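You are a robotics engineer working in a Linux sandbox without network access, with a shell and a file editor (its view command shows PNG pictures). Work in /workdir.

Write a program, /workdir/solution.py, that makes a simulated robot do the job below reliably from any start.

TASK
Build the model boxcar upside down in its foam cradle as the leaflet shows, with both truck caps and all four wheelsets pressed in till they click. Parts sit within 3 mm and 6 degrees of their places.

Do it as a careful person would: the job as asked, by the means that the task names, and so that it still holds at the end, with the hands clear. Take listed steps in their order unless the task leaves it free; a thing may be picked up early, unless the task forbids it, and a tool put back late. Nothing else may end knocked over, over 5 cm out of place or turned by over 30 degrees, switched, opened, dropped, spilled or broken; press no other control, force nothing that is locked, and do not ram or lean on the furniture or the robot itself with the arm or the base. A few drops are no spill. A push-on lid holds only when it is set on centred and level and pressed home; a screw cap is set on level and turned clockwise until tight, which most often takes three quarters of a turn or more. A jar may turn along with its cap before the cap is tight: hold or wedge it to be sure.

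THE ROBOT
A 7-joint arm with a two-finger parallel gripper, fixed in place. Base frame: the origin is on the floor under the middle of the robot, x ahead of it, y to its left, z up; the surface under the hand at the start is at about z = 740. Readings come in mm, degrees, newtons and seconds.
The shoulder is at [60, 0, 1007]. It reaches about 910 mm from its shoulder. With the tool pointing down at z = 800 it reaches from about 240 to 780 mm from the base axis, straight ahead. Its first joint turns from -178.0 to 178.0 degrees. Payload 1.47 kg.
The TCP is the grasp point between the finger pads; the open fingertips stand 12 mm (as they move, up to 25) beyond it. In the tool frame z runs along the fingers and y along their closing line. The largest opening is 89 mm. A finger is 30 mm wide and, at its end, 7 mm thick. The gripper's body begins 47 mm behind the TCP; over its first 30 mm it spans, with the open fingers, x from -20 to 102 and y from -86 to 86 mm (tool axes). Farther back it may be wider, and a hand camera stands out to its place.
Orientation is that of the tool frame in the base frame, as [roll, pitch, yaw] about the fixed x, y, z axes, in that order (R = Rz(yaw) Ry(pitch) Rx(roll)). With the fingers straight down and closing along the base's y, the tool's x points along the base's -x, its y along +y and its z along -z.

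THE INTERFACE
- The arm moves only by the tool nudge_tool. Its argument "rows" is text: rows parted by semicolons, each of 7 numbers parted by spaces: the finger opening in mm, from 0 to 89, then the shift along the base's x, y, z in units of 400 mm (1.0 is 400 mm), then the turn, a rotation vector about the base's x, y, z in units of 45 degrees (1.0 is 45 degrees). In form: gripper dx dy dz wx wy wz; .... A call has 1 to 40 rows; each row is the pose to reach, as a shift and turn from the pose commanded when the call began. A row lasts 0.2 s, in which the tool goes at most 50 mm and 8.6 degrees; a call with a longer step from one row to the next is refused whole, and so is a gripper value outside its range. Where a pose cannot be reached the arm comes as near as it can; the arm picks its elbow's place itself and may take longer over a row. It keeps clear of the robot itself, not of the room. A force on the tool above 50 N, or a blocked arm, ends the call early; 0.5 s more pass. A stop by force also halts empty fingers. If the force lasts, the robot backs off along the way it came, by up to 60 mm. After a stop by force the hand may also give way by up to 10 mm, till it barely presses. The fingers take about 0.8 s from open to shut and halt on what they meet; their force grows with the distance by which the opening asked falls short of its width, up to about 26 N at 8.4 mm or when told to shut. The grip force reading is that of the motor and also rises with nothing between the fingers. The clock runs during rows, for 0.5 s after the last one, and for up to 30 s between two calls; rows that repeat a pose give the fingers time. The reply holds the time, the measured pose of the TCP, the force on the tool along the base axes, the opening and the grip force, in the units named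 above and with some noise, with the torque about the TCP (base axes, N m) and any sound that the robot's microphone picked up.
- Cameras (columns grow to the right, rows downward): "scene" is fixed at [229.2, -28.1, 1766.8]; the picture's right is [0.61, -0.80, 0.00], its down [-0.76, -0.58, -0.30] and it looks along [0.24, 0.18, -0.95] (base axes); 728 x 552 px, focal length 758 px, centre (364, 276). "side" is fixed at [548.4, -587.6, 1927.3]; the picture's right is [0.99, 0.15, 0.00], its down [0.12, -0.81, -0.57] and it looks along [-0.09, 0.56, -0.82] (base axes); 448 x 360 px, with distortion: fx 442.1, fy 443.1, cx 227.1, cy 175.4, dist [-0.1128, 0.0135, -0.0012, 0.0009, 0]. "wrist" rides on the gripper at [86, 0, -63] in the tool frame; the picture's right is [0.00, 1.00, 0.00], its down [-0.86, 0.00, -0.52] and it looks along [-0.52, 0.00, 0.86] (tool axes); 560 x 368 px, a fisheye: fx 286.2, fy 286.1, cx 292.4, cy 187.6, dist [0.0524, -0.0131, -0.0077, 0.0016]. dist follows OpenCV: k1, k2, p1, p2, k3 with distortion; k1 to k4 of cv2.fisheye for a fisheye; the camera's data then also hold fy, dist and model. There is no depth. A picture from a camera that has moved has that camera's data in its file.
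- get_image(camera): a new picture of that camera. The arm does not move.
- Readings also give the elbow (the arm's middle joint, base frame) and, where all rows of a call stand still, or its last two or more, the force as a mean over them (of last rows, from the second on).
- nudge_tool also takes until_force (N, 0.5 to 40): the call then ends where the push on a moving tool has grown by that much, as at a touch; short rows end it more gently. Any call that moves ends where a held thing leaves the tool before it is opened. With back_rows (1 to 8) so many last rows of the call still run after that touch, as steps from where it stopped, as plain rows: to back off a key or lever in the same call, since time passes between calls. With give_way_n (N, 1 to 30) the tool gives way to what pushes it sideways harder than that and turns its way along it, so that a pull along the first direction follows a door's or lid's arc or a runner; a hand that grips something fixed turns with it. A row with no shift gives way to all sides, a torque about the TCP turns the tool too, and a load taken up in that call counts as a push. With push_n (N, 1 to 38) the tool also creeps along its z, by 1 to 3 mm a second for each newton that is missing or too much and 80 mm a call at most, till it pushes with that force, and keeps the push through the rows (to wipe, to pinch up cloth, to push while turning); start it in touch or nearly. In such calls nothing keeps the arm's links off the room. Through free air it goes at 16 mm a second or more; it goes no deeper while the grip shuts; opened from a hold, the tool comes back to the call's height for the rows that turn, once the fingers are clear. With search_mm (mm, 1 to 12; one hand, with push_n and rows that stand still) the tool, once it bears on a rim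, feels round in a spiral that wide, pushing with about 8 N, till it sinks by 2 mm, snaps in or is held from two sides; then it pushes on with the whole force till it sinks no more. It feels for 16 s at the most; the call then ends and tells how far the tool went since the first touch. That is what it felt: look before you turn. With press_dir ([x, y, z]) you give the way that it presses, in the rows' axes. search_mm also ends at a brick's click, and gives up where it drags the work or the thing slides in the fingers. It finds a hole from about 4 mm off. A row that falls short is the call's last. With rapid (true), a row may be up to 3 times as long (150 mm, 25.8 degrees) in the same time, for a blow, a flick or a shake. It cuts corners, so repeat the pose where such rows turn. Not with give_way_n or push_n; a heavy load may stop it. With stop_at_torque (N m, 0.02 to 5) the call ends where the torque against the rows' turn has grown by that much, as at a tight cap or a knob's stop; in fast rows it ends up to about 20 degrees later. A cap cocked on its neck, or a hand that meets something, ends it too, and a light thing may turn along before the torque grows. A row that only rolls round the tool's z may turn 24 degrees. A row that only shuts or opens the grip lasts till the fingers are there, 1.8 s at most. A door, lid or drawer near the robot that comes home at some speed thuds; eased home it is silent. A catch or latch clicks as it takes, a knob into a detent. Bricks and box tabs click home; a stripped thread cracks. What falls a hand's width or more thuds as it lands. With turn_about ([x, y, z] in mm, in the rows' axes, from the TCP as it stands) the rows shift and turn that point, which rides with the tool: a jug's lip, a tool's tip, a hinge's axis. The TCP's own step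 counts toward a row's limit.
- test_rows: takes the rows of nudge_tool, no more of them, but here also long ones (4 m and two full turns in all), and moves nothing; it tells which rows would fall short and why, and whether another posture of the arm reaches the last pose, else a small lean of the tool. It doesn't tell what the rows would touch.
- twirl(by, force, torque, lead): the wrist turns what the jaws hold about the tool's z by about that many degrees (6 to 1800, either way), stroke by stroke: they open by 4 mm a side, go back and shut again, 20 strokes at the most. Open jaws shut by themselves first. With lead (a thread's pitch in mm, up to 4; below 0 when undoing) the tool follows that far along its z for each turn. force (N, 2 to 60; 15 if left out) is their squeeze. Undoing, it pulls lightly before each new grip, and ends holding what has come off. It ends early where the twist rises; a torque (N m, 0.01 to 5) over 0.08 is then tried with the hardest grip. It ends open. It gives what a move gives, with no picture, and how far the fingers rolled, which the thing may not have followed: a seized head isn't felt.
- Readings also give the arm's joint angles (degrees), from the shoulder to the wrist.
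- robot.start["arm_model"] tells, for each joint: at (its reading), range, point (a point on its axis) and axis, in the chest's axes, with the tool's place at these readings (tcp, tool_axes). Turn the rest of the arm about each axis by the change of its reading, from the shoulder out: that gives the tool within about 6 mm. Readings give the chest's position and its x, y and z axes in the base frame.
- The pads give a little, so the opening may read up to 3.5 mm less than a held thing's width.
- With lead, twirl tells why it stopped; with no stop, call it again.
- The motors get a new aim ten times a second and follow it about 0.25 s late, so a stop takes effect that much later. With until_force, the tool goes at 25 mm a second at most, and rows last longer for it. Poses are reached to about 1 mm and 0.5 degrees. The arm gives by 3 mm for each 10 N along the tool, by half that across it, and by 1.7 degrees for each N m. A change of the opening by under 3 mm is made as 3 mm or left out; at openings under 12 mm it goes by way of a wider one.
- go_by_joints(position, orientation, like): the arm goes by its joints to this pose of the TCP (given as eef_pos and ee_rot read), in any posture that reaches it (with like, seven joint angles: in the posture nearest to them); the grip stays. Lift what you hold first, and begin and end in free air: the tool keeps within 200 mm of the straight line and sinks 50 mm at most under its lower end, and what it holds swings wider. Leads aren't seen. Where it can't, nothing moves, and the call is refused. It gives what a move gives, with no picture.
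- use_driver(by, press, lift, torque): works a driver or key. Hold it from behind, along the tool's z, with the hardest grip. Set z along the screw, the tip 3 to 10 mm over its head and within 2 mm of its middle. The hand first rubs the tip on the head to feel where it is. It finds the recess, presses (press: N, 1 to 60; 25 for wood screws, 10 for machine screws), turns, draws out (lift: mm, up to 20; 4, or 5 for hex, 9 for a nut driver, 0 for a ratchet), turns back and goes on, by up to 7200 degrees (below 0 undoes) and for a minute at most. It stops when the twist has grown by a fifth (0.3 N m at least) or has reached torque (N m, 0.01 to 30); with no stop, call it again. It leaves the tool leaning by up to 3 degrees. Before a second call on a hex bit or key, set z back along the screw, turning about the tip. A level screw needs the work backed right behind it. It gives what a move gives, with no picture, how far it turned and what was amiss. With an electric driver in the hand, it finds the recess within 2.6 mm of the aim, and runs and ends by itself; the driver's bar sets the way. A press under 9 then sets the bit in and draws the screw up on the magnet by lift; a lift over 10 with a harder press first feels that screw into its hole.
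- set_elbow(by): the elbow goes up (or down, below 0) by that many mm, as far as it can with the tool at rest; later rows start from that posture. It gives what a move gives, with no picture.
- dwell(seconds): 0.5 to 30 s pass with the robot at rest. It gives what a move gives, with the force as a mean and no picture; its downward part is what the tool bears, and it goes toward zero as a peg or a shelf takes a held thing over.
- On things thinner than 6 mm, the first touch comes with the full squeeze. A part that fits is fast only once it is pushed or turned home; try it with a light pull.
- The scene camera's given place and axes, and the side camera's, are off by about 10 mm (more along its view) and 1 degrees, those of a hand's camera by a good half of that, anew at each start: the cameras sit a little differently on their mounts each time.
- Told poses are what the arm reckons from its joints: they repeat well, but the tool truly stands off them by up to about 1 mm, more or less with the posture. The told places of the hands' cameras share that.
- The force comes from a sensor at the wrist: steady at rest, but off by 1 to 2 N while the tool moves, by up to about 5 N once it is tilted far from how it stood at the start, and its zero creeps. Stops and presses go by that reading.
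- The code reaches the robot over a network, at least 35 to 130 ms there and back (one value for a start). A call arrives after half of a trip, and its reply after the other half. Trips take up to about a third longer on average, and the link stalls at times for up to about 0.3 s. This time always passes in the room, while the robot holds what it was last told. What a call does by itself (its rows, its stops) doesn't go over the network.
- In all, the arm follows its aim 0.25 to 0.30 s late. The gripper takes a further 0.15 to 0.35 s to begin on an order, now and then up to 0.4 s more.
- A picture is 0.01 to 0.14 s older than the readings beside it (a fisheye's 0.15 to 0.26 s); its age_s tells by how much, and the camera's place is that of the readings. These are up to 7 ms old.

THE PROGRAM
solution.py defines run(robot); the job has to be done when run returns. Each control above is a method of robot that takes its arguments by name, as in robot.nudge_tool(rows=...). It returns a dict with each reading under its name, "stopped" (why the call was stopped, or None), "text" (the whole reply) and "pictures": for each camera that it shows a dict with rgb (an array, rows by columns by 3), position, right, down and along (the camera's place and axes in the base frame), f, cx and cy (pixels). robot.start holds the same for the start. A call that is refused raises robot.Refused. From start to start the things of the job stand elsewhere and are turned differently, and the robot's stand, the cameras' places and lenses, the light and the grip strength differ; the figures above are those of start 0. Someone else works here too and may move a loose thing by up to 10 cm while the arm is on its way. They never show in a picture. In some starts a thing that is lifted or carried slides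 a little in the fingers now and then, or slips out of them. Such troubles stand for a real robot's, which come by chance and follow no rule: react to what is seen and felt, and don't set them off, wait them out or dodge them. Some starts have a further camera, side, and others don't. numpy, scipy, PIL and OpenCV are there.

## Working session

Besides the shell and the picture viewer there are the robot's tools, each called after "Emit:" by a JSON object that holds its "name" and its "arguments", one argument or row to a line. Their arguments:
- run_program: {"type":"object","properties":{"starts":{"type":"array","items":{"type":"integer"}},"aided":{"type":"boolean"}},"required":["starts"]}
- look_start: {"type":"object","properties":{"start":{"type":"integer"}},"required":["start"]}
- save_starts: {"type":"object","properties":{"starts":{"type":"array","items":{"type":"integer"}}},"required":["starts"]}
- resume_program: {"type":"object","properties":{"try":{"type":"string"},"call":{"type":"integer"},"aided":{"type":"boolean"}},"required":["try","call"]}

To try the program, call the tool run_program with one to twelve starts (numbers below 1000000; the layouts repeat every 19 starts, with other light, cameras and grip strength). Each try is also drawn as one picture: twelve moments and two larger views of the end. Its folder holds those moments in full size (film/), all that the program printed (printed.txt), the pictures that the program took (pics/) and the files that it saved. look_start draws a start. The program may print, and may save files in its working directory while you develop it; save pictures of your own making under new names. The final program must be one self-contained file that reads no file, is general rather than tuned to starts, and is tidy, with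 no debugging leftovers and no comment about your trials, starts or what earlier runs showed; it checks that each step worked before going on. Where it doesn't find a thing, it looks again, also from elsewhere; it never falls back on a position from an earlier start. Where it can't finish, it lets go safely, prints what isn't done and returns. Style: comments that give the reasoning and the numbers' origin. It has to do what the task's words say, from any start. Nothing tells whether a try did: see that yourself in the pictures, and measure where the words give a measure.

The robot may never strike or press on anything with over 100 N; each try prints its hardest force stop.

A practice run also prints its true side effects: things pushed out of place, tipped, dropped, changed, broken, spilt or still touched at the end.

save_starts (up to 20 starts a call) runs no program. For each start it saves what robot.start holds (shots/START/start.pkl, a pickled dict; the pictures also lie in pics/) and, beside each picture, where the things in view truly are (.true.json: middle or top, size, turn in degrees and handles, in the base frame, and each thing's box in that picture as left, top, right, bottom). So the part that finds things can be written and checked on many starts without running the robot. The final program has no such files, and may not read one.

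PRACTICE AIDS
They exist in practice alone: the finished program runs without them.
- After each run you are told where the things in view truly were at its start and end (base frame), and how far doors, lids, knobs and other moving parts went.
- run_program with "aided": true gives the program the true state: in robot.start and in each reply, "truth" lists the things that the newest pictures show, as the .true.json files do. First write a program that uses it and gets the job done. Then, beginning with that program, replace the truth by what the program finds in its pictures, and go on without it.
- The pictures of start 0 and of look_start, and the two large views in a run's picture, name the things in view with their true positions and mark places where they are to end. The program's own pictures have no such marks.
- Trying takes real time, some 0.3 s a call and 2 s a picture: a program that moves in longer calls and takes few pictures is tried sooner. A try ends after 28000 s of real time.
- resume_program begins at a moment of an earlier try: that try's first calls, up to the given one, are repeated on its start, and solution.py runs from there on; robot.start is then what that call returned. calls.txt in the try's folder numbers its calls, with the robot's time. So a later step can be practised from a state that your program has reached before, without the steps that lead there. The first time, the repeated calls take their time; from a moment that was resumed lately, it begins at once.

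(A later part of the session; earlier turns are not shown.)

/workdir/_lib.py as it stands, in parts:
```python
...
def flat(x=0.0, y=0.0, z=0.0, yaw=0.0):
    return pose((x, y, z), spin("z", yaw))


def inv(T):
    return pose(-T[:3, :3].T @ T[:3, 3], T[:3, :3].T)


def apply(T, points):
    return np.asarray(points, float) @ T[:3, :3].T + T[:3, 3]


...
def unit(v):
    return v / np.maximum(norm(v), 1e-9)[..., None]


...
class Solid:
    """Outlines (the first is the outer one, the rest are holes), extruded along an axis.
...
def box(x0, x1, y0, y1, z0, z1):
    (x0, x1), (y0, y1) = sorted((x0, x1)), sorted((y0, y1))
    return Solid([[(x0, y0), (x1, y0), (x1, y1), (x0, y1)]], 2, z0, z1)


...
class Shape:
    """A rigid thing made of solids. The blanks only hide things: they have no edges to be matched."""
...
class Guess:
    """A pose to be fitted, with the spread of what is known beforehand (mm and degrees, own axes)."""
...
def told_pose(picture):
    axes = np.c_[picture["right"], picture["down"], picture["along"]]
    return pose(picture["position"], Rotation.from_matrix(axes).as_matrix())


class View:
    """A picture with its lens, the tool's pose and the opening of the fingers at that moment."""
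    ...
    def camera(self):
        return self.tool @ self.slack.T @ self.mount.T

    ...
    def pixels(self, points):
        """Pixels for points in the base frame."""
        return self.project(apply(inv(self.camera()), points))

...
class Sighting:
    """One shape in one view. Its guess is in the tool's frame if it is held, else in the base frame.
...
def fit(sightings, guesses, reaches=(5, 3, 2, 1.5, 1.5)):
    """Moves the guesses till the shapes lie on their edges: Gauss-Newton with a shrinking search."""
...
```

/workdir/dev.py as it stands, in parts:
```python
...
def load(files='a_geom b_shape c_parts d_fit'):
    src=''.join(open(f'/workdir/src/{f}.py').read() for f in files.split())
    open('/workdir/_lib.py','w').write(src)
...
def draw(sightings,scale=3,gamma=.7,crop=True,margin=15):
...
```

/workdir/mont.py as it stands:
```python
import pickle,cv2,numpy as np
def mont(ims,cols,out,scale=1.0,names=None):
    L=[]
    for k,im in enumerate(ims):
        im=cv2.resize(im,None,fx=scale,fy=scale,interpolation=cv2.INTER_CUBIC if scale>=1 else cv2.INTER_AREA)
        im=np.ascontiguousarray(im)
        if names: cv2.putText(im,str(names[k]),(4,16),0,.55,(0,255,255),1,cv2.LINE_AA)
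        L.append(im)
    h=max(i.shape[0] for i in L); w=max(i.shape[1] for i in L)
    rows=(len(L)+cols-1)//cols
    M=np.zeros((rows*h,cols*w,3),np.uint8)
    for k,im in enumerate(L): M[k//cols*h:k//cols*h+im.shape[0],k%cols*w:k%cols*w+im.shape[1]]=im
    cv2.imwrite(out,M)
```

```bash
cd /workdir; grep -v -E "^(go|stopped in|chest|wrist_t|gripper_f|width|contact)" runs/005_start0/printed.txt | cut -c1-700
```

```text
{'stopped': None, 'text': 'would fall short: row 1, 2 (row 1: the arm is stretched; short by 166.0 mm and 0.0 degrees; no clear posture reaches the last pose from here)', 'would fall short': 'row 1, 2 (row 1: the arm is stretched; short by 166.0 mm and 0.0 degrees; no clear posture reaches the last pose from here)'}
{'stopped': None, 'text': 'every row is in reach', 'every row is in reach': ''}
last 0 [ 0.05 -0.31 -0.13] [-0.02  0.22  0.  ] later [ 0.05 -0.31 -0.23] [ 0.  -0.1 -0.1]
last 0 [-0.16 -0.05 -0.2 ] [ 0.22 -0.04 -0.09] later [-0.36  0.05 -0.1 ] [-0.1  0.1  0. ]
last 0 [-0.07  0.07 -0.08] [ 0.05 -0.09  0.02] later [ 0.03 -0.13 -0.28] [ 0.1 -0.2 -0.1]
last 0 [-0.1  -0.11 -0.49] [ 0.06 -0.08  0.13] later [-0.1   0.09 -0.49] [0.  0.2 0. ]
last 0 [-0.06  0.46 -0.49] [ 0.07  0.07 -0.08] later [-0.16  0.36 -0.39] [-0.1 -0.1  0. ]
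last 1.2 [-0.3  -0.21 -0.22] [0.21 0.09 0.18] later [ 0.   -0.41 -0.22] [ 0.3 -0.1  0.1]
last 1.2 [-0.23 -0.09 -0.02] [ 0.05  0.09 -0.03] later [-0.33  0.21  0.08] [-0.2  0.2  0.1]
last 1.2 [ 0.53 -0.29 -0.65] [0.07 0.07 0.13] later [ 0.33 -0.29 -0.55] [-0.2  0.   0.2]
last 1.2 [-0.14  0.15  0.14] [-0.08 -0.06  0.09] later [0.16 0.05 0.14] [ 0.2 -0.1  0.1]
last 1.2 [-0.17 -0.17  0.08] [-0.13  0.15  0.07] later [-0.27  0.03  0.08] [-0.1  0.2 -0.1]
last 2 [-0.2   0.13 -0.43] [-0.06  0.08  0.16] later [-0.1   0.23 -0.23] [0.  0.2 0.1]
last 2 [-0.18 -0.23 -0.11] [-0.22  0.06 -0.2 ] later [-0.28 -0.23 -0.21] [ 0.   0.1 -0.1]
last 2 [-0.63  0.01 -0.21] [-0.22 -0.04  0.32] later [-0.23  0.01 -0.11] [0.3 0.  0.1]
last 2 [-0.06 -0.07 -0.28] [-0.03  0.22  0.09] later [-0.06 -0.07 -0.38] [-0.1  0.  -0.2]
last 2 [-0.09  0.16 -0.32] [-0.11  0.17  0.24] later [ 0.01 -0.04 -0.22] [ 0.1 -0.2  0.1]
last 4 [ 0.04 -0.15 -0.42] [ 0.07 -0.07 -0.01] later [ 0.24  0.25 -0.12] [0.2 0.3 0.2]
last 4 [0.03 0.49 0.01] [ 0.03 -0.14  0.04] later [-0.07  0.19  0.01] [-0.1 -0.3  0.1]
last 4 [ 0.07  0.42 -0.07] [-0.12  0.19 -0.11] later [ 0.17  0.42 -0.07] [ 0.1 -0.1  0.1]
last 4 [-0.3   0.24 -0.2 ] [-0.06  0.21 -0.06] later [-0.4   0.14 -0.2 ] [-0.2 -0.1  0. ]
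last 4 [ 0.25 -0.25 -0.27] [0.   0.14 0.1 ] later [-0.05 -0.05 -0.27] [-0.3  0.2  0. ]
last 8 [0.02 0.11 0.02] [-0.02  0.14 -0.17] later [0.02 0.11 0.02] [0. 0. 0.]
last 8 [-0.22 -0.26 -0.73] [-0.14 -0.03 -0.16] later [ 0.08 -0.26 -0.23] [0.2 0.  0.4]
last 8 [-0.3  -0.22  0.08] [-0.1  -0.17  0.16] later [-0.4  -0.02 -0.02] [-0.1  0.1 -0.1]
last 8 [-0.04  0.3   0.06] [-0.1  -0.17 -0.02] later [-0.24  0.3  -0.04] [-0.1  0.  -0.2]
last 8 [0.38 0.03 0.3 ] [-0.12 -0.16  0.23] later [0.18 0.13 0.4 ] [-0.3  0.1  0.1]
time_s: 76.1
eef_pos: [430.2, 232.5, 897.1]
ee_rot: [179.9, 0.2, 144.9]
joint angles: [32.6, -1.1, -0.4, 130.5, -0.3, 50.5, -112.5]
elbow: [98.9, 25.0, 1301.0]
out of reach, approached as far as the arm can: row 1
TOUCH 89 [183.5, 311.8, 752.1] [0.1, -0.1, 0.2] [183.5, 311.7, 752.1] [-0.1, -0.2, 0.0] 88.8
TOUCH 70 [184.1, 311.3, 758.5] [0.0, 0.4, 0.2] [184.1, 311.3, 758.6] [0.0, 0.4, 0.3] 70.0
TOUCH 55 [184.3, 310.9, 762.1] [0.0, -0.3, 0.7] [184.3, 310.9, 762.1] [-0.2, -0.2, 0.5] 54.7
TOUCH 45 [183.6, 311.4, 763.6] [-0.2, 0.0, 0.2] [183.6, 311.5, 763.7] [-0.3, 0.1, 0.1] 44.8
TOUCH 35 [184.0, 311.2, 764.6] [0.1, 0.2, 0.1] [184.0, 311.1, 764.6] [-0.1, -0.3, -0.2] 34.9
TOUCH 25 [183.5, 311.3, 765.2] [0.0, -0.2, -0.3] [183.6, 311.3, 765.2] [-0.3, -0.3, 0.1] 24.8
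TOUCH 15 [184.3, 310.6, 765.4] [0.3, -0.2, 0.5] [184.3, 310.4, 765.4] [0.2, -0.1, 0.4] 14.8
TOUCH 0 [184.1, 311.1, 764.3] [0.1, -0.2, 0.4] [184.2, 311.1, 764.3] [0.2, 0.0, -0.2] 0.0
```

```bash
cd /workdir; cat > m5.py <<'E'
from dev import *
M0,M,GB=pickle.load(open('cal0.pkl','rb'))
L=pickle.load(open('runs/005_start0/log.pkl','rb')); D={d['name']:d for d in L}
mount=Guess(M,[.01]*6)
B=flat(494.7,198.2,0,-45.05)
def wire(im,v,B,b,col):
    c=np.array(list(itertools.product(b[0:2],b[2:4],b[4:6])),float)
    for i in range(8):
        for j in range(i):
            if (c[i]!=c[j]).sum()==1:
                P=apply(B,np.linspace(c[i],c[j],90)); Pc=apply(inv(v.camera()),P); uv=v.pixels(P)[unit(Pc)[:,2]>.4]
                cv2.polylines(im,[(uv*16).astype('int32')],False,col,1,cv2.LINE_AA,4)
ims=[]
for k in range(4):
    d=D['shelf%d'%k]; v=View(d,told_pose(d)@inv(M0),mount,89); im=d['rgb'][:,:,::-1].copy()
    wire(im,v,B,(-420.1,-420,-185,-150,0,1500),(0,0,255)); wire(im,v,B,(-420.1,-420,150,185,0,1500),(0,0,255))
    wire(im,v,B,(-420.1,-420,-185,185,1060,1097),(255,0,0)); ims.append(im)
def body(L=114,W=28,px=80,pr=3.5,ph=19,qx=30,qr=2.5,qh=6,cl=122,cw=36,ch=-36):
    return Shape([box(-L,L,-W,W,ch,0)]+[Solid([(s*px,0,pr)],2,0,ph) for s in(-1,1)]+[Solid([(s*qx,0,qr)],2,0,qh) for s in(-1,1)],spacing=1.,blanks=[box(-cl,cl,-cw,cw,-66,ch+.01)])
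sh=body()
for k,xs in ((0,(-80,-30)),(1,(-30,30,80)),(2,(-80,)),(3,(-30,30))):
    d=D['post%d'%k]; v=View(d,told_pose(d)@inv(M0),mount,89); g=Guess(GB,[1,1,1,.1,.1,.1]); s=Sighting(v,sh,g); fit([s],[g])
    im=draw([s],6,crop=False)
    for x in xs:
        c=(v.pixels(apply(g.T,[x,0,10 if abs(x)>50 else 3]))*6).astype(int); ims.append(im[max(0,c[1]-180):c[1]+180,c[0]-140:c[0]+140])
a=np.hstack(ims[:3]); b=np.hstack([cv2.resize(i,(210,270)) for i in ims[4:12]])
f=[np.clip(255*(D['fing%d'%g]['rgb'][200:,110:440,::-1]/255.)**.5,0,255).astype('uint8') for g in (89,45,15)]
c=np.hstack([cv2.resize(i,(560,285),interpolation=cv2.INTER_CUBIC) for i in f])
cv2.imwrite('v/a.png',np.vstack([a,b,c]))
E
python3 m5.py
```

```text
(no output)
```

View /workdir/v/a.png

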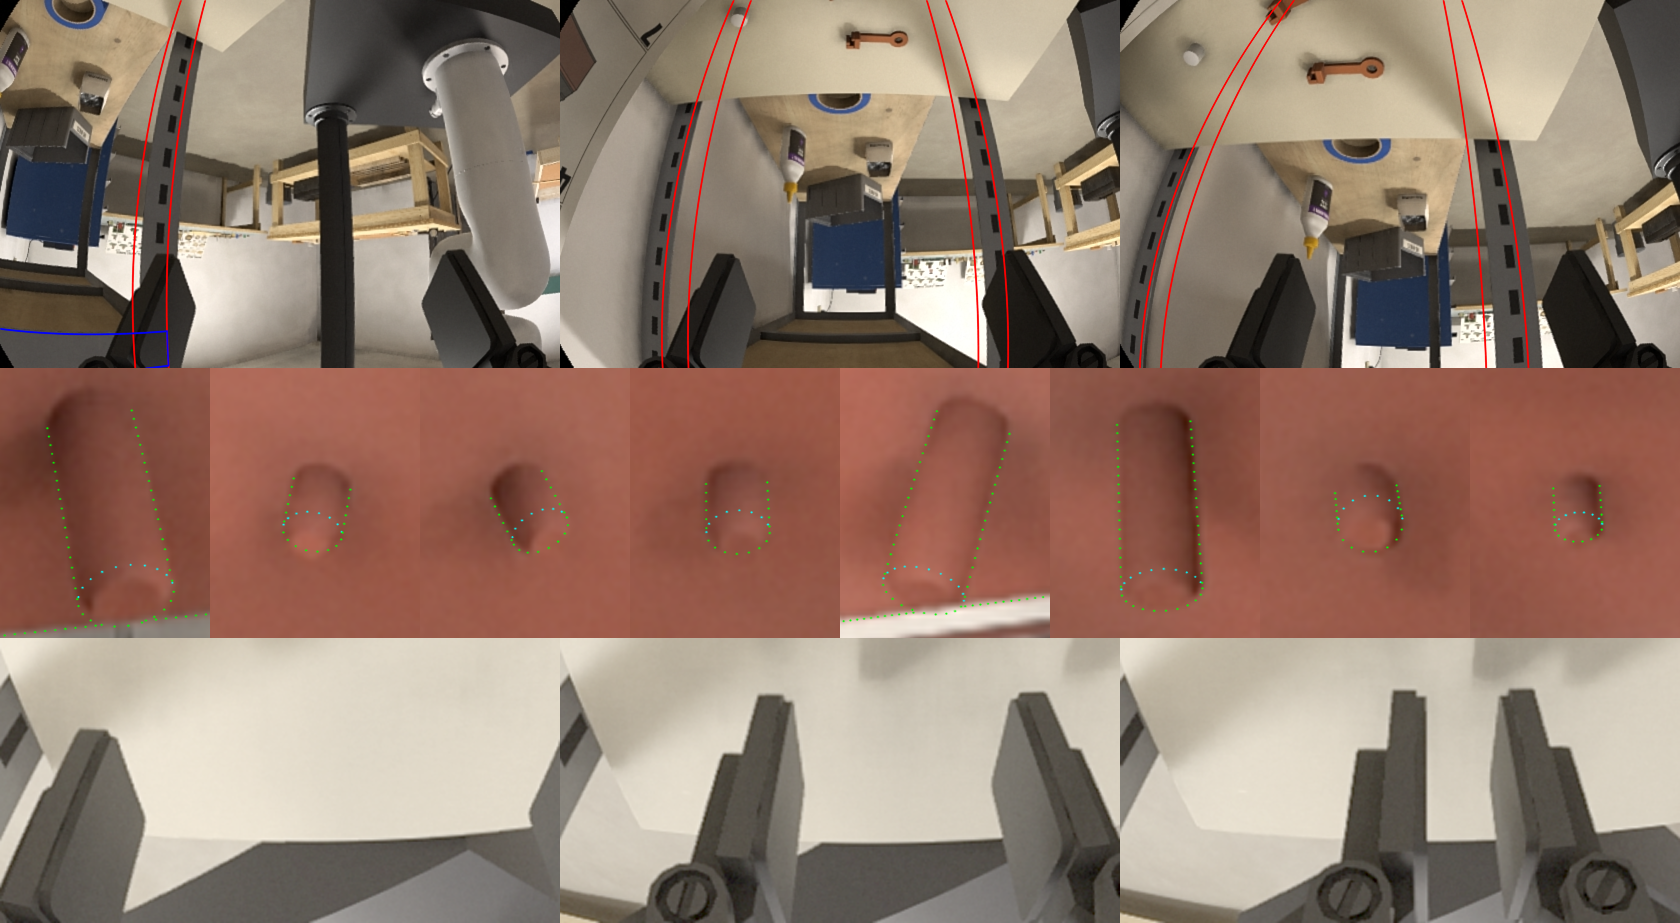

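```bash
cd /workdir; ls; ls src; wc -l src/*.py dev.py
```

```text
_lib.py
cal0.pkl
dev.py
m1.py
m2.py
m3.py
m4.py
m5.py
mont.py
pics
runs
shots
solution.py
src
start0
truth.py
v
a_geom.py
b_shape.py
c_parts.py
d_fit.py
x1.py
x2.py
x3.py
xbase.py
   76 src/a_geom.py
  148 src/b_shape.py
   11 src/c_parts.py
  170 src/d_fit.py
   28 src/x1.py
   38 src/x2.py
   41 src/x3.py
   31 src/xbase.py
   60 dev.py
  603 total
```

```bash
cd /workdir; cat src/a_geom.py src/b_shape.py src/c_parts.py
```

```text
import itertools

import cv2
import numpy as np
from scipy.spatial.transform import Rotation


# ---------------------------------------------------------------- poses
# A pose is a 4 x 4 matrix, in mm. Angles are in degrees.

UP = np.array([0.0, 0.0, 1.0])


def pose(place=(0, 0, 0), turn=None):
    T = np.eye(4)
    T[:3, 3] = place
    if turn is not None:
        T[:3, :3] = turn
    return T


def spin(axis, degrees):
    return Rotation.from_euler(axis, degrees, degrees=True).as_matrix()


def flat(x=0.0, y=0.0, z=0.0, yaw=0.0):
    return pose((x, y, z), spin("z", yaw))


def inv(T):
    return pose(-T[:3, :3].T @ T[:3, 3], T[:3, :3].T)


def apply(T, points):
    return np.asarray(points, float) @ T[:3, :3].T + T[:3, 3]


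def shifted(T, by):
    return pose(T[:3, 3] + by, T[:3, :3])


def twist(six):
    """The pose for a shift and a rotation vector."""
    return pose(six[:3], Rotation.from_rotvec(six[3:], degrees=True).as_matrix())


def untwist(T):
    return np.r_[T[:3, 3], Rotation.from_matrix(T[:3, :3]).as_rotvec(degrees=True)]


def yaw_of(T):
    return np.degrees(np.arctan2(T[1, 0], T[0, 0]))


def lean_of(T):
    """The angle between a pose's z axis and the vertical."""
    return np.degrees(np.arccos(np.clip(T[2, 2], -1, 1)))


def wrap(angle, period=360.0):
    return (angle + period / 2) % period - period / 2


def norm(v):
    return np.linalg.norm(v, axis=-1)


def unit(v):
    return v / np.maximum(norm(v), 1e-9)[..., None]


def downward(heading):
    """The tool's axes with the fingers straight down and the camera towards this heading."""
    return spin("z", heading) @ np.diag([1.0, -1.0, -1.0])


# ---------------------------------------------------------------- shapes

class Solid:
    """Outlines (the first is the outer one, the rest are holes), extruded along an axis.

    An outline is a circle (a, b, radius) or an anticlockwise list of corners, in the two
    other axes. With marked_ends, the ends count as edges also where they meet another solid.
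    """

    SKIN = 0.04  # edge points stand off by this much, so that a solid doesn't hide its own edges

    def __init__(self, outlines, axis, lo, hi, marked_ends=False):
        self.outlines, self.lo, self.hi = outlines, min(lo, hi), max(lo, hi)
        self.marked_ends = marked_ends
        self.axes = np.eye(3)[[k for k in range(3) if k != axis] + [axis]]
        loops = []
        for k, outline in enumerate(outlines):
            if np.ndim(outline) == 1:
                t = np.linspace(0, 2 * np.pi, 24, endpoint=False)
                radius = outline[2] / (np.cos(np.pi / 24) if k else 1)
                outline = np.c_[np.cos(t), np.sin(t)] * radius + outline[:2]
            loops.append(np.array(outline, float))
        self.tails = np.vstack(loops)
        self.sides = np.vstack([np.roll(loop, -1, 0) - loop for loop in loops])
        self.corners = np.array([np.r_[c, h] for c in loops[0] for h in (lo, hi)]) @ self.axes

    def covers(self, q):
        """Which plane points lie within the outlines (even-odd rule)."""
        t = (q[:, 1:] - self.tails[:, 1]) / np.where(self.sides[:, 1] == 0, 1e-12, self.sides[:, 1])
        crossed = (t >= 0) & (t < 1) & (q[:, :1] < self.tails[:, 0] + t * self.sides[:, 0])
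        return crossed.sum(1) % 2 == 1

    def contains(self, points):
        q = points @ self.axes.T
        return (q[:, 2] > self.lo) & (q[:, 2] < self.hi) & self.covers(q[:, :2] + 1e-7)

    def hides(self, points, eye):
        """For which points the line of sight from the eye passes through this solid."""
        p = points @ self.axes.T
        d = self.axes @ eye - p
        d[d == 0] = 1e-9
        t0 = (np.r_[self.tails.min(0), self.lo] - p) / d
        t1 = (np.r_[self.tails.max(0), self.hi] - p) / d
        enter = np.maximum(np.minimum(t0, t1).max(1), 0)
        leave = np.minimum(np.maximum(t0, t1).min(1), 1)
        hit = leave > enter
        if hit.any():
            q = (p + d * enter[:, None])[hit, :2] + 1e-7
            run = (d * (leave - enter)[:, None])[hit, :2]
            gap = self.tails - q[:, None]
            det = run[:, :1] * self.sides[:, 1] - run[:, 1:] * self.sides[:, 0]
            det[det == 0] = 1e-12
            s = (gap[..., 0] * self.sides[:, 1] - gap[..., 1] * self.sides[:, 0]) / det
            t = (gap[..., 0] * run[:, 1:] - gap[..., 1] * run[:, :1]) / det
            cuts = ((s > 0) & (s < 1) & (t >= 0) & (t <= 1)).any(1)
            hit[hit] = cuts | self.covers(q + run / 2)
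        return hit

    def heights(self, spacing):
        n = max(1, int((self.hi - self.lo) / spacing + 0.37))
        return self.lo + (self.hi - self.lo) * (np.arange(n) + 0.5) / n

    def edges(self, spacing):
        """Rows of (point, direction, normal of one face, normal of the other) along the edges."""
        rows = []
        for k, outline in enumerate(self.outlines):
            sign = -1 if k else 1
            if np.ndim(outline) == 1:
                n = max(16, int(2 * np.pi * outline[2] / spacing))
                t = (np.arange(n) + 0.5) * 2 * np.pi / n
                rim = [(outline[:2] + outline[2] * o, sign * o) for o in np.c_[np.cos(t), np.sin(t)]]
            else:
                corners = np.array(outline, float)
                sides = np.roll(corners, -1, 0) - corners
                outs = sign * unit(sides[:, ::-1] * [1, -1])
                rim = []
                for corner, side, out, before in zip(corners, sides, outs, np.roll(outs, 1, 0)):
                    n = int(norm(side) / spacing + 0.37)
                    rim += [(corner + side * (i + 0.5) / n, out) for i in range(n)]
                    if before @ side * sign * sign < -0.3 * norm(side):
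                        rows += [(np.r_[corner, h], UP, np.r_[before, 0], np.r_[out, 0])
                                 for h in self.heights(spacing)]
            for (q, out), (h, way) in itertools.product(rim, ((self.lo, -1), (self.hi, 1))):
                if self.marked_ends:
                    h -= way * 3 * self.SKIN
                rows.append((np.r_[q, h], np.r_[-out[1], out[0], 0], np.r_[out, 0], way * UP))
        return np.array(rows) @ self.axes

    def flanks(self, eye, spacing):
        """Rows as from edges, along the two lines where a round solid turns away from the eye."""
        outline = self.outlines[0]
        if np.ndim(outline) != 1:
            return np.zeros((0, 4, 3))
        to_eye = (self.axes @ eye)[:2] - outline[:2]
        if norm(to_eye) < 1.5 * outline[2]:
            return np.zeros((0, 4, 3))
        rows = []
        for way in (-1, 1):
            t = np.arctan2(to_eye[1], to_eye[0]) + way * np.arccos(outline[2] / norm(to_eye))
            out, round_ = np.array([np.cos(t), np.sin(t), 0]), np.array([-np.sin(t), np.cos(t), 0])
            rows += [(np.r_[outline[:2], h] + outline[2] * out, UP, out + 0.1 * round_, out - 0.1 * round_)
                     for h in self.heights(spacing)]
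        return np.array(rows) @ self.axes


def box(x0, x1, y0, y1, z0, z1):
    (x0, x1), (y0, y1) = sorted((x0, x1)), sorted((y0, y1))
    return Solid([[(x0, y0), (x1, y0), (x1, y1), (x0, y1)]], 2, z0, z1)


def oblong(x, y):
    return [(-x, -y), (x, -y), (x, y), (-x, y)]


class Shape:
    """A rigid thing made of solids. The blanks only hide things: they have no edges to be matched."""

    def __init__(self, solids, spacing=1.2, blanks=()):
        self.solids, self.spacing, self.blanks = solids, spacing, list(blanks)
        self.corners = np.vstack([s.corners for s in solids + self.blanks])
        kept = []
        for solid in solids:
            rows = solid.edges(spacing)
            seam = np.zeros(len(rows), bool)
            for other, (a, b) in itertools.product(solids + self.blanks, ((2, 3), (3, 2))):
                if other is not solid:
                    seam |= other.contains(rows[:, 0] + Solid.SKIN * (2 * rows[:, a] - rows[:, b]))
            kept.append(rows[~seam])
        self.rows = np.vstack(kept)

    def hides(self, points, eye):
        hidden = np.zeros(len(points), bool)
        for solid in self.solids + self.blanks:
            hidden |= solid.hides(points, eye)
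        return hidden

    def all_edges(self, eye):
        return np.vstack([self.rows] + [s.flanks(eye, self.spacing) for s in self.solids])

    def seen_edges(self, eye):
        """The edge rows in sight of the eye, and which of them are outline rather than crease."""
        rows = self.all_edges(eye)
        facing = np.einsum("nkj,nj->nk", rows[:, 2:], eye - rows[:, 0]) > 0
        seen = facing.any(1)
        seen[seen] = ~self.hides(rows[seen, 0] + Solid.SKIN * (rows[seen, 2] + rows[seen, 3]), eye)
        return rows[seen], ~facing[seen].all(1), np.flatnonzero(seen)


import functools
def tip_length(opening):
    return np.sqrt(55.0**2 - (opening / 2 - 9.0) ** 2) - 30.0
class Pad(Shape):
    pass
@functools.lru_cache(None)
def finger_screen(opening):
    tip, y = tip_length(opening), opening / 2
    return Shape([box(-16, 16, s * (y - 0.5), s * (y + 8), tip - 60, tip + 1) for s in (-1, 1)]
                 + [box(-16, 16, s * (y + 7), s * (y + 14), tip - 60, tip - 12) for s in (-1, 1)]
                 + [box(-20, 20, s * (y), s * (y + 35), tip - 70, tip - 35) for s in (-1, 1)], spacing=50)
```

```bash
cd /workdir; cat src/d_fit.py dev.py src/xbase.py truth.py mont.py
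```

```text
# ---------------------------------------------------------------- fitting shapes to pictures

class Guess:
    """A pose to be fitted, with the spread of what is known beforehand (mm and degrees, own axes)."""

    def __init__(self, T, spread):
        self.T, self.prior, self.spread = T.copy(), T.copy(), np.array(spread, float)


def told_pose(picture):
    axes = np.c_[picture["right"], picture["down"], picture["along"]]
    return pose(picture["position"], Rotation.from_matrix(axes).as_matrix())


class View:
    """A picture with its lens, the tool's pose and the opening of the fingers at that moment."""

    def __init__(self, picture, tool, mount, opening=None):
        self.rgb = np.asarray(picture["rgb"], np.float32)[..., :3]
        self.focal = np.array([picture["f"], picture.get("fy", picture["f"])])
        self.centre = np.array([picture["cx"], picture["cy"]])
        self.fisheye = picture.get("model") == "fisheye"
        self.dist = np.array(picture.get("dist", np.zeros(5)), float)
        self.tool, self.mount, self.opening = tool, mount, opening
        self.slack = Guess(np.eye(4), [1e-4] * 6)
        self.tones = cv2.GaussianBlur(np.sqrt(self.rgb + 8) * 16, (0, 0), 0.5)

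    def camera(self):
        return self.tool @ self.slack.T @ self.mount.T

    def project(self, points):
        """Pixels for points in the camera's frame."""
        x, z, k = points[..., :2], points[..., 2:], self.dist
        if self.fisheye:
            t = np.arctan2(norm(x)[..., None], z)
            q = unit(x) * t * (1 + k[0] * t**2 + k[1] * t**4 + k[2] * t**6 + k[3] * t**8)
        else:
            q = x / np.maximum(z, 1e-3)
            r2 = np.minimum(norm(q)[..., None] ** 2, 2.0)
            q = q * (1 + k[0] * r2 + k[1] * r2**2 + k[4] * r2**3)
        return q * self.focal + self.centre

    def pixels(self, points):
        """Pixels for points in the base frame."""
        return self.project(apply(inv(self.camera()), points))

    def framed(self, uv, margin=3):
        height, width = self.rgb.shape[:2]
        inside = (uv >= margin).all(-1) & (uv <= np.array([width, height]) - 1 - margin).all(-1)
        # The fisheye's corners are black from about 1.05 focal lengths out.
        return inside & (norm((uv - self.centre) / self.focal) < 1.0)


def sample(image, uv):
    """Bilinear samples of a picture at an array of pixels."""
    x = np.clip(uv[..., 0], 0, image.shape[1] - 1.001)
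    y = np.clip(uv[..., 1], 0, image.shape[0] - 1.001)
    i, j = y.astype(int), x.astype(int)
    a, b = (y - i)[..., None], (x - j)[..., None]
    return ((image[i, j] * (1 - b) + image[i, j + 1] * b) * (1 - a)
            + (image[i + 1, j] * (1 - b) + image[i + 1, j + 1] * b) * a)


class Sighting:
    """One shape in one view. Its guess is in the tool's frame if it is held, else in the base frame.

    The screens are other sightings in that view which may stand in front of it.
    """

    def __init__(self, view, shape, guess, held=False, screens=(), offset=np.eye(4)):
        self.view, self.shape, self.guess, self.held = view, shape, guess, held
        self.screens, self.offset = list(screens), offset

    def in_camera(self):
        camera = self.view.mount.T if self.held else self.view.camera()
        return inv(camera) @ self.guess.T @ self.offset

    def outline(self):
        """Finds the edge points in sight, their pixels, and the outward normals in the picture."""
        view, T = self.view, self.in_camera()
        rows, outer, self.index = self.shape.seen_edges(inv(T)[:3, 3])
        points = apply(T, rows[:, 0])
        uv = view.project(points)
        seen = view.framed(uv) & (points[:, 2] > 10)
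        screens = [(s.shape, s.in_camera()) for s in self.screens]
        if view.opening is not None and not isinstance(self.shape, Pad):
            screens.append((finger_screen(round(view.opening)), inv(view.mount.T)))
        for shape, S in screens:
            seen[seen] = ~shape.hides(apply(inv(S), points[seen]), inv(S)[:3, 3])
        rows, points, self.uv = rows[seen], points[seen], uv[seen]
        self.points, self.outer, self.index = rows[:, 0], outer[seen], self.index[seen]
        along = view.project(points + 0.1 * rows[:, 1] @ T[:3, :3].T) - self.uv
        outward = view.project(points + 0.1 * (rows[:, 2] + rows[:, 3]) @ T[:3, :3].T) - self.uv
        self.normals = unit(along[:, ::-1] * [1, -1])
        self.normals *= np.where((self.normals * outward).sum(1) < 0, -1, 1)[:, None]
        # Points that crowd on one pixel (far or foreshortened edges) share a single vote.
        self.share = np.minimum(1.0, norm(along) * 10 * self.shape.spacing / 2)
        return self

    def contrast(self, steps):
        """The change of colour per pixel across each edge point, at these distances from it."""
        uv = self.uv[:, None] + self.normals[:, None] * steps[:, None]
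        across = self.normals[:, None] * 0.5
        along = across[..., ::-1] * [2, -2]
        change = sum(sample(self.view.tones, uv + k * along + across)
                     - sample(self.view.tones, uv + k * along - across) for k in (-1, 0, 1))
        return norm(change) / 3

    def match(self, reach):
        """Pairs each edge point with the likeliest edge in the picture within so many pixels."""
        self.outline()
        steps = np.arange(-np.ceil(reach) - 1, np.ceil(reach) + 1.1, 0.5)
        c = self.contrast(steps)
        peaks = (c[:, 1:-1] >= c[:, :-2]) & (c[:, 1:-1] > c[:, 2:])
        k = 1 + np.argmax(peaks * np.sqrt(c[:, 1:-1]) * np.exp(-(steps[1:-1] / reach) ** 2), axis=1)
        i = np.arange(len(k))
        before, peak, after = c[i, k - 1], c[i, k], c[i, k + 1]
        self.gaps = steps[k] + 0.25 * np.clip((after - before) / (2 * peak - before - after + 1e-6), -1, 1)
        self.targets = self.uv + self.normals * self.gaps[:, None]
        # Grain and soft shadows change by up to 3 levels a pixel, true edges by 6 and more.
        self.strength = peaks.any(1) * peak**4 / (peak**4 + 5.0**4)
        self.weights = self.strength * self.share * np.where(self.outer, 1.0, 0.3)

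    def equations(self, scale):
        """The residuals, their robust weights, and their slopes by each guess that they depend on."""
        view, T = self.view, self.in_camera()
        points = apply(T, self.points)
        uv = view.project(points)
        residuals = ((self.targets - uv) * self.normals).sum(1)
        slope = np.stack([((view.project(points + 0.01 * e) - uv) * self.normals).sum(1) * 100
                          for e in np.eye(3)], axis=1)

        def by_twist(frame):
            g = slope @ frame[:3, :3]
            return np.c_[g, np.radians(np.cross(apply(inv(frame), points), g))]

        slopes = {self.guess: by_twist(T @ inv(self.offset)), view.mount: -by_twist(np.eye(4))}
        if not self.held:
            slopes[view.slack] = -by_twist(inv(view.mount.T))
        return residuals, self.weights / (1 + (residuals / scale) ** 2) ** 2, slopes

    def agreement(self):
        """The share of the outline that lies within about a pixel of an edge in the picture."""
        self.match(1.5)
        votes = self.share * self.outer
        return (votes * self.strength * np.exp(-self.gaps**2 / 2)).sum() / max(votes.sum(), 8.0)


def fit(sightings, guesses, reaches=(5, 3, 2, 1.5, 1.5)):
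    """Moves the guesses till the shapes lie on their edges: Gauss-Newton with a shrinking search."""
    at = {g: slice(6 * k, 6 * k + 6) for k, g in enumerate(guesses)}
    for reach in reaches:
        for sighting in sightings:
            sighting.match(reach)
        for _ in range(3):
            H = np.diag(np.concatenate([g.spread**-2.0 for g in guesses]))
            b = H @ np.concatenate([untwist(inv(g.T) @ g.prior) for g in guesses])
            for sighting in sightings:
                residuals, weights, slopes = sighting.equations(0.8 * reach)
                slopes = {g: J for g, J in slopes.items() if g in at}
                for g, J in slopes.items():
                    b[at[g]] += J.T @ (weights * residuals)
                    for h, K in slopes.items():
                        H[at[g], at[h]] += J.T @ (K * weights[:, None])
            step = np.linalg.solve(H, b)
            for g in guesses:
                g.T = g.T @ twist(step[at[g]])
    return np.sqrt(np.diag(np.linalg.inv(H))).reshape(-1, 6)


import pickle,sys,glob
ns={}
def load(files='a_geom b_shape c_parts d_fit'):
    src=''.join(open(f'/workdir/src/{f}.py').read() for f in files.split())
    open('/workdir/_lib.py','w').write(src)
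load()
from _lib import *
from mont import mont
def mount_of(start):
    T=pose(start['eef_pos'],Rotation.from_euler('xyz',start['ee_rot'],degrees=True).as_matrix())
    return inv(T)@told_pose(start['pictures']['wrist'])
def draw(sightings,scale=3,gamma=.7,crop=True,margin=15):
    v=sightings[0].view
    im=np.clip(255*(v.rgb/255)**gamma,0,255).astype('uint8')[:,:,::-1]
    im=cv2.resize(im,None,fx=scale,fy=scale,interpolation=cv2.INTER_CUBIC)
    U=[]
    for s in sightings:
        s.outline(); U.append(s.uv)
        for q,o in zip(s.uv,s.outer):
            cv2.circle(im,tuple((((q+.5)*scale-.5)*16).astype(int).tolist()),12,(0,255,0) if o else (255,255,0),-1,cv2.LINE_AA,4)
    U=np.vstack(U)
    if crop and len(U):
        a=np.maximum(U.min(0)-margin,0); b=U.max(0)+margin
        im=im[int(a[1]*scale):int(b[1]*scale),int(a[0]*scale):int(b[0]*scale)]
    return im
def shapefit(make,par,free,sightings,guesses,reaches=(4,3,2,1.5,1.5,1.2),sp=1.0):
    """joint fit of shape parameters and poses"""
    par=dict(par); p0=dict(par)
    at={g:slice(6*k,6*k+6) for k,g in enumerate(guesses)}; n=6*len(guesses); m=len(free)
    for reach in reaches:
        sh=make(**par); shs=[make(**{**par,k:par[k]+1e-4}) for k in free]
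        H=np.diag(np.concatenate([g.spread**-2.0 for g in guesses]+[np.ones(m)/sp**2]))
        b=H@np.concatenate([untwist(inv(g.T)@g.prior) for g in guesses]+[[p0[k]-par[k] for k in free]])
        R=[]
        for s in sightings:
            mine=getattr(s,'vary',True)
            if mine: s.shape=sh
            s.match(reach)
            r,w,sl=s.equations(.8*reach)
            J=np.zeros((len(r),n+m))
            for g,K in sl.items():
                if g in at: J[:,at[g]]=K
            T=s.in_camera(); eye=inv(T)[:3,3]
            if mine:
              for j,s2 in enumerate(shs):
                E=s2.all_edges(eye)
                if len(E)!=len(sh.all_edges(eye)): print('count',free[j]); continue
                J[:,n+j]=((s.view.project(apply(T,E[s.index,0]))-s.uv)*s.normals).sum(1)*1e4
            H+=J.T@(J*w[:,None]); b+=J.T@(w*r); R.append((r,w))
        d=np.linalg.solve(H,b)
        for g in guesses: g.T=g.T@twist(d[at[g]])
        for j,k in enumerate(free): par[k]+=d[n+j]
    sd=np.sqrt(np.diag(np.linalg.inv(H)))
    r=np.concatenate([x[0] for x in R]); w=np.concatenate([x[1] for x in R])
    print('rms',np.sqrt((r*r*w).sum()/w.sum()).round(3),' '.join('%s=%.2f(%.2f)'%(k,par[k],sd[n+j]) for j,k in enumerate(free)))
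    sh=make(**par)
    for s in sightings:
        if getattr(s,'vary',True): s.shape=sh
    return par
np.set_printoptions(precision=2,suppress=True,linewidth=180)
import pickle, numpy as np
from scipy.spatial.transform import Rotation as Rot
def rotz(a): return Rot.from_euler('z',a,degrees=True).as_matrix()
def down(phi,tilt=0.0):
    R=rotz(phi)@np.diag([1.,-1,-1])
    return R@Rot.from_euler('y',tilt,degrees=True).as_matrix()
class Arm:
    def __init__(s,robot):
        s.r=robot; s.last=robot.start; s.sync(); s.g=89; s.log=[]
    def meas(s):
        return np.array(s.last['eef_pos']),Rot.from_euler('xyz',s.last['ee_rot'],degrees=True).as_matrix()
    def sync(s): s.p,s.R=s.meas()
    def rows(s,poses):
        return '; '.join('%.2f '%g+' '.join('%.6f'%x for x in np.r_[(p-s.p)/400,Rot.from_matrix(R@s.R.T).as_rotvec(degrees=True)/45]) for p,R,g in poses)
    def go(s,p=None,R=None,g=None,step=45,hold=1,**kw):
        p=s.p if p is None else np.array(p,float); R=s.R if R is None else R; g=s.g if g is None else g
        w=Rot.from_matrix(R@s.R.T).as_rotvec()
        n=int(max(1,np.ceil(np.linalg.norm(p-s.p)/step),np.ceil(np.degrees(np.linalg.norm(w))/8)))
        P=[(s.p+(p-s.p)*k/n,Rot.from_rotvec(w*k/n).as_matrix()@s.R,g) for k in range(1,n+1)]
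        P+=[P[-1]]*hold
        s.last=s.r.nudge_tool(rows=s.rows(P),**kw); s.g=g
        s.p,s.R=p,R
        m,Rm=s.meas()
        print('go',np.round(p,1),'err',np.round(m-p,2),np.round(Rot.from_matrix(Rm@R.T).as_rotvec(degrees=True),2),'F',s.last['contact_force'],'w',s.last['width'],s.last['gripper_force'],'J',s.last['joint angles'],s.last['stopped'],list(s.last.get('pictures',{})))
        if s.last["stopped"] or np.linalg.norm(m-p)>3: s.sync(); print(s.last["stopped"])
        return s.last
    def pic(s,name,cam='wrist'):
        r=s.r.get_image(camera=cam)
        d=dict(r['pictures'][cam]); d['name']=name; d['cam']=cam; d['tcp']=r.get('eef_pos'); d['rot']=r.get('ee_rot'); d['width']=r.get('width'); d['truth']=r.get('truth')
        s.log.append(d); return d
    def save(s): pickle.dump(s.log,open('log.pkl','wb'))
import json,glob,numpy as np
def things(i):
    th={}
    for f in glob.glob(f'shots/{i}/pics/*.true.json'):
        for t in json.load(open(f))['things']:
            th[(t['name'],tuple(t['centre']))]=t
    return list(th.values())
import pickle,cv2,numpy as np
def mont(ims,cols,out,scale=1.0,names=None):
    L=[]
    for k,im in enumerate(ims):
        im=cv2.resize(im,None,fx=scale,fy=scale,interpolation=cv2.INTER_CUBIC if scale>=1 else cv2.INTER_AREA)
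        im=np.ascontiguousarray(im)
        if names: cv2.putText(im,str(names[k]),(4,16),0,.55,(0,255,255),1,cv2.LINE_AA)
        L.append(im)
    h=max(i.shape[0] for i in L); w=max(i.shape[1] for i in L)
    rows=(len(L)+cols-1)//cols
    M=np.zeros((rows*h,cols*w,3),np.uint8)
    for k,im in enumerate(L): M[k//cols*h:k//cols*h+im.shape[0],k%cols*w:k%cols*w+im.shape[1]]=im
    cv2.imwrite(out,M)
```

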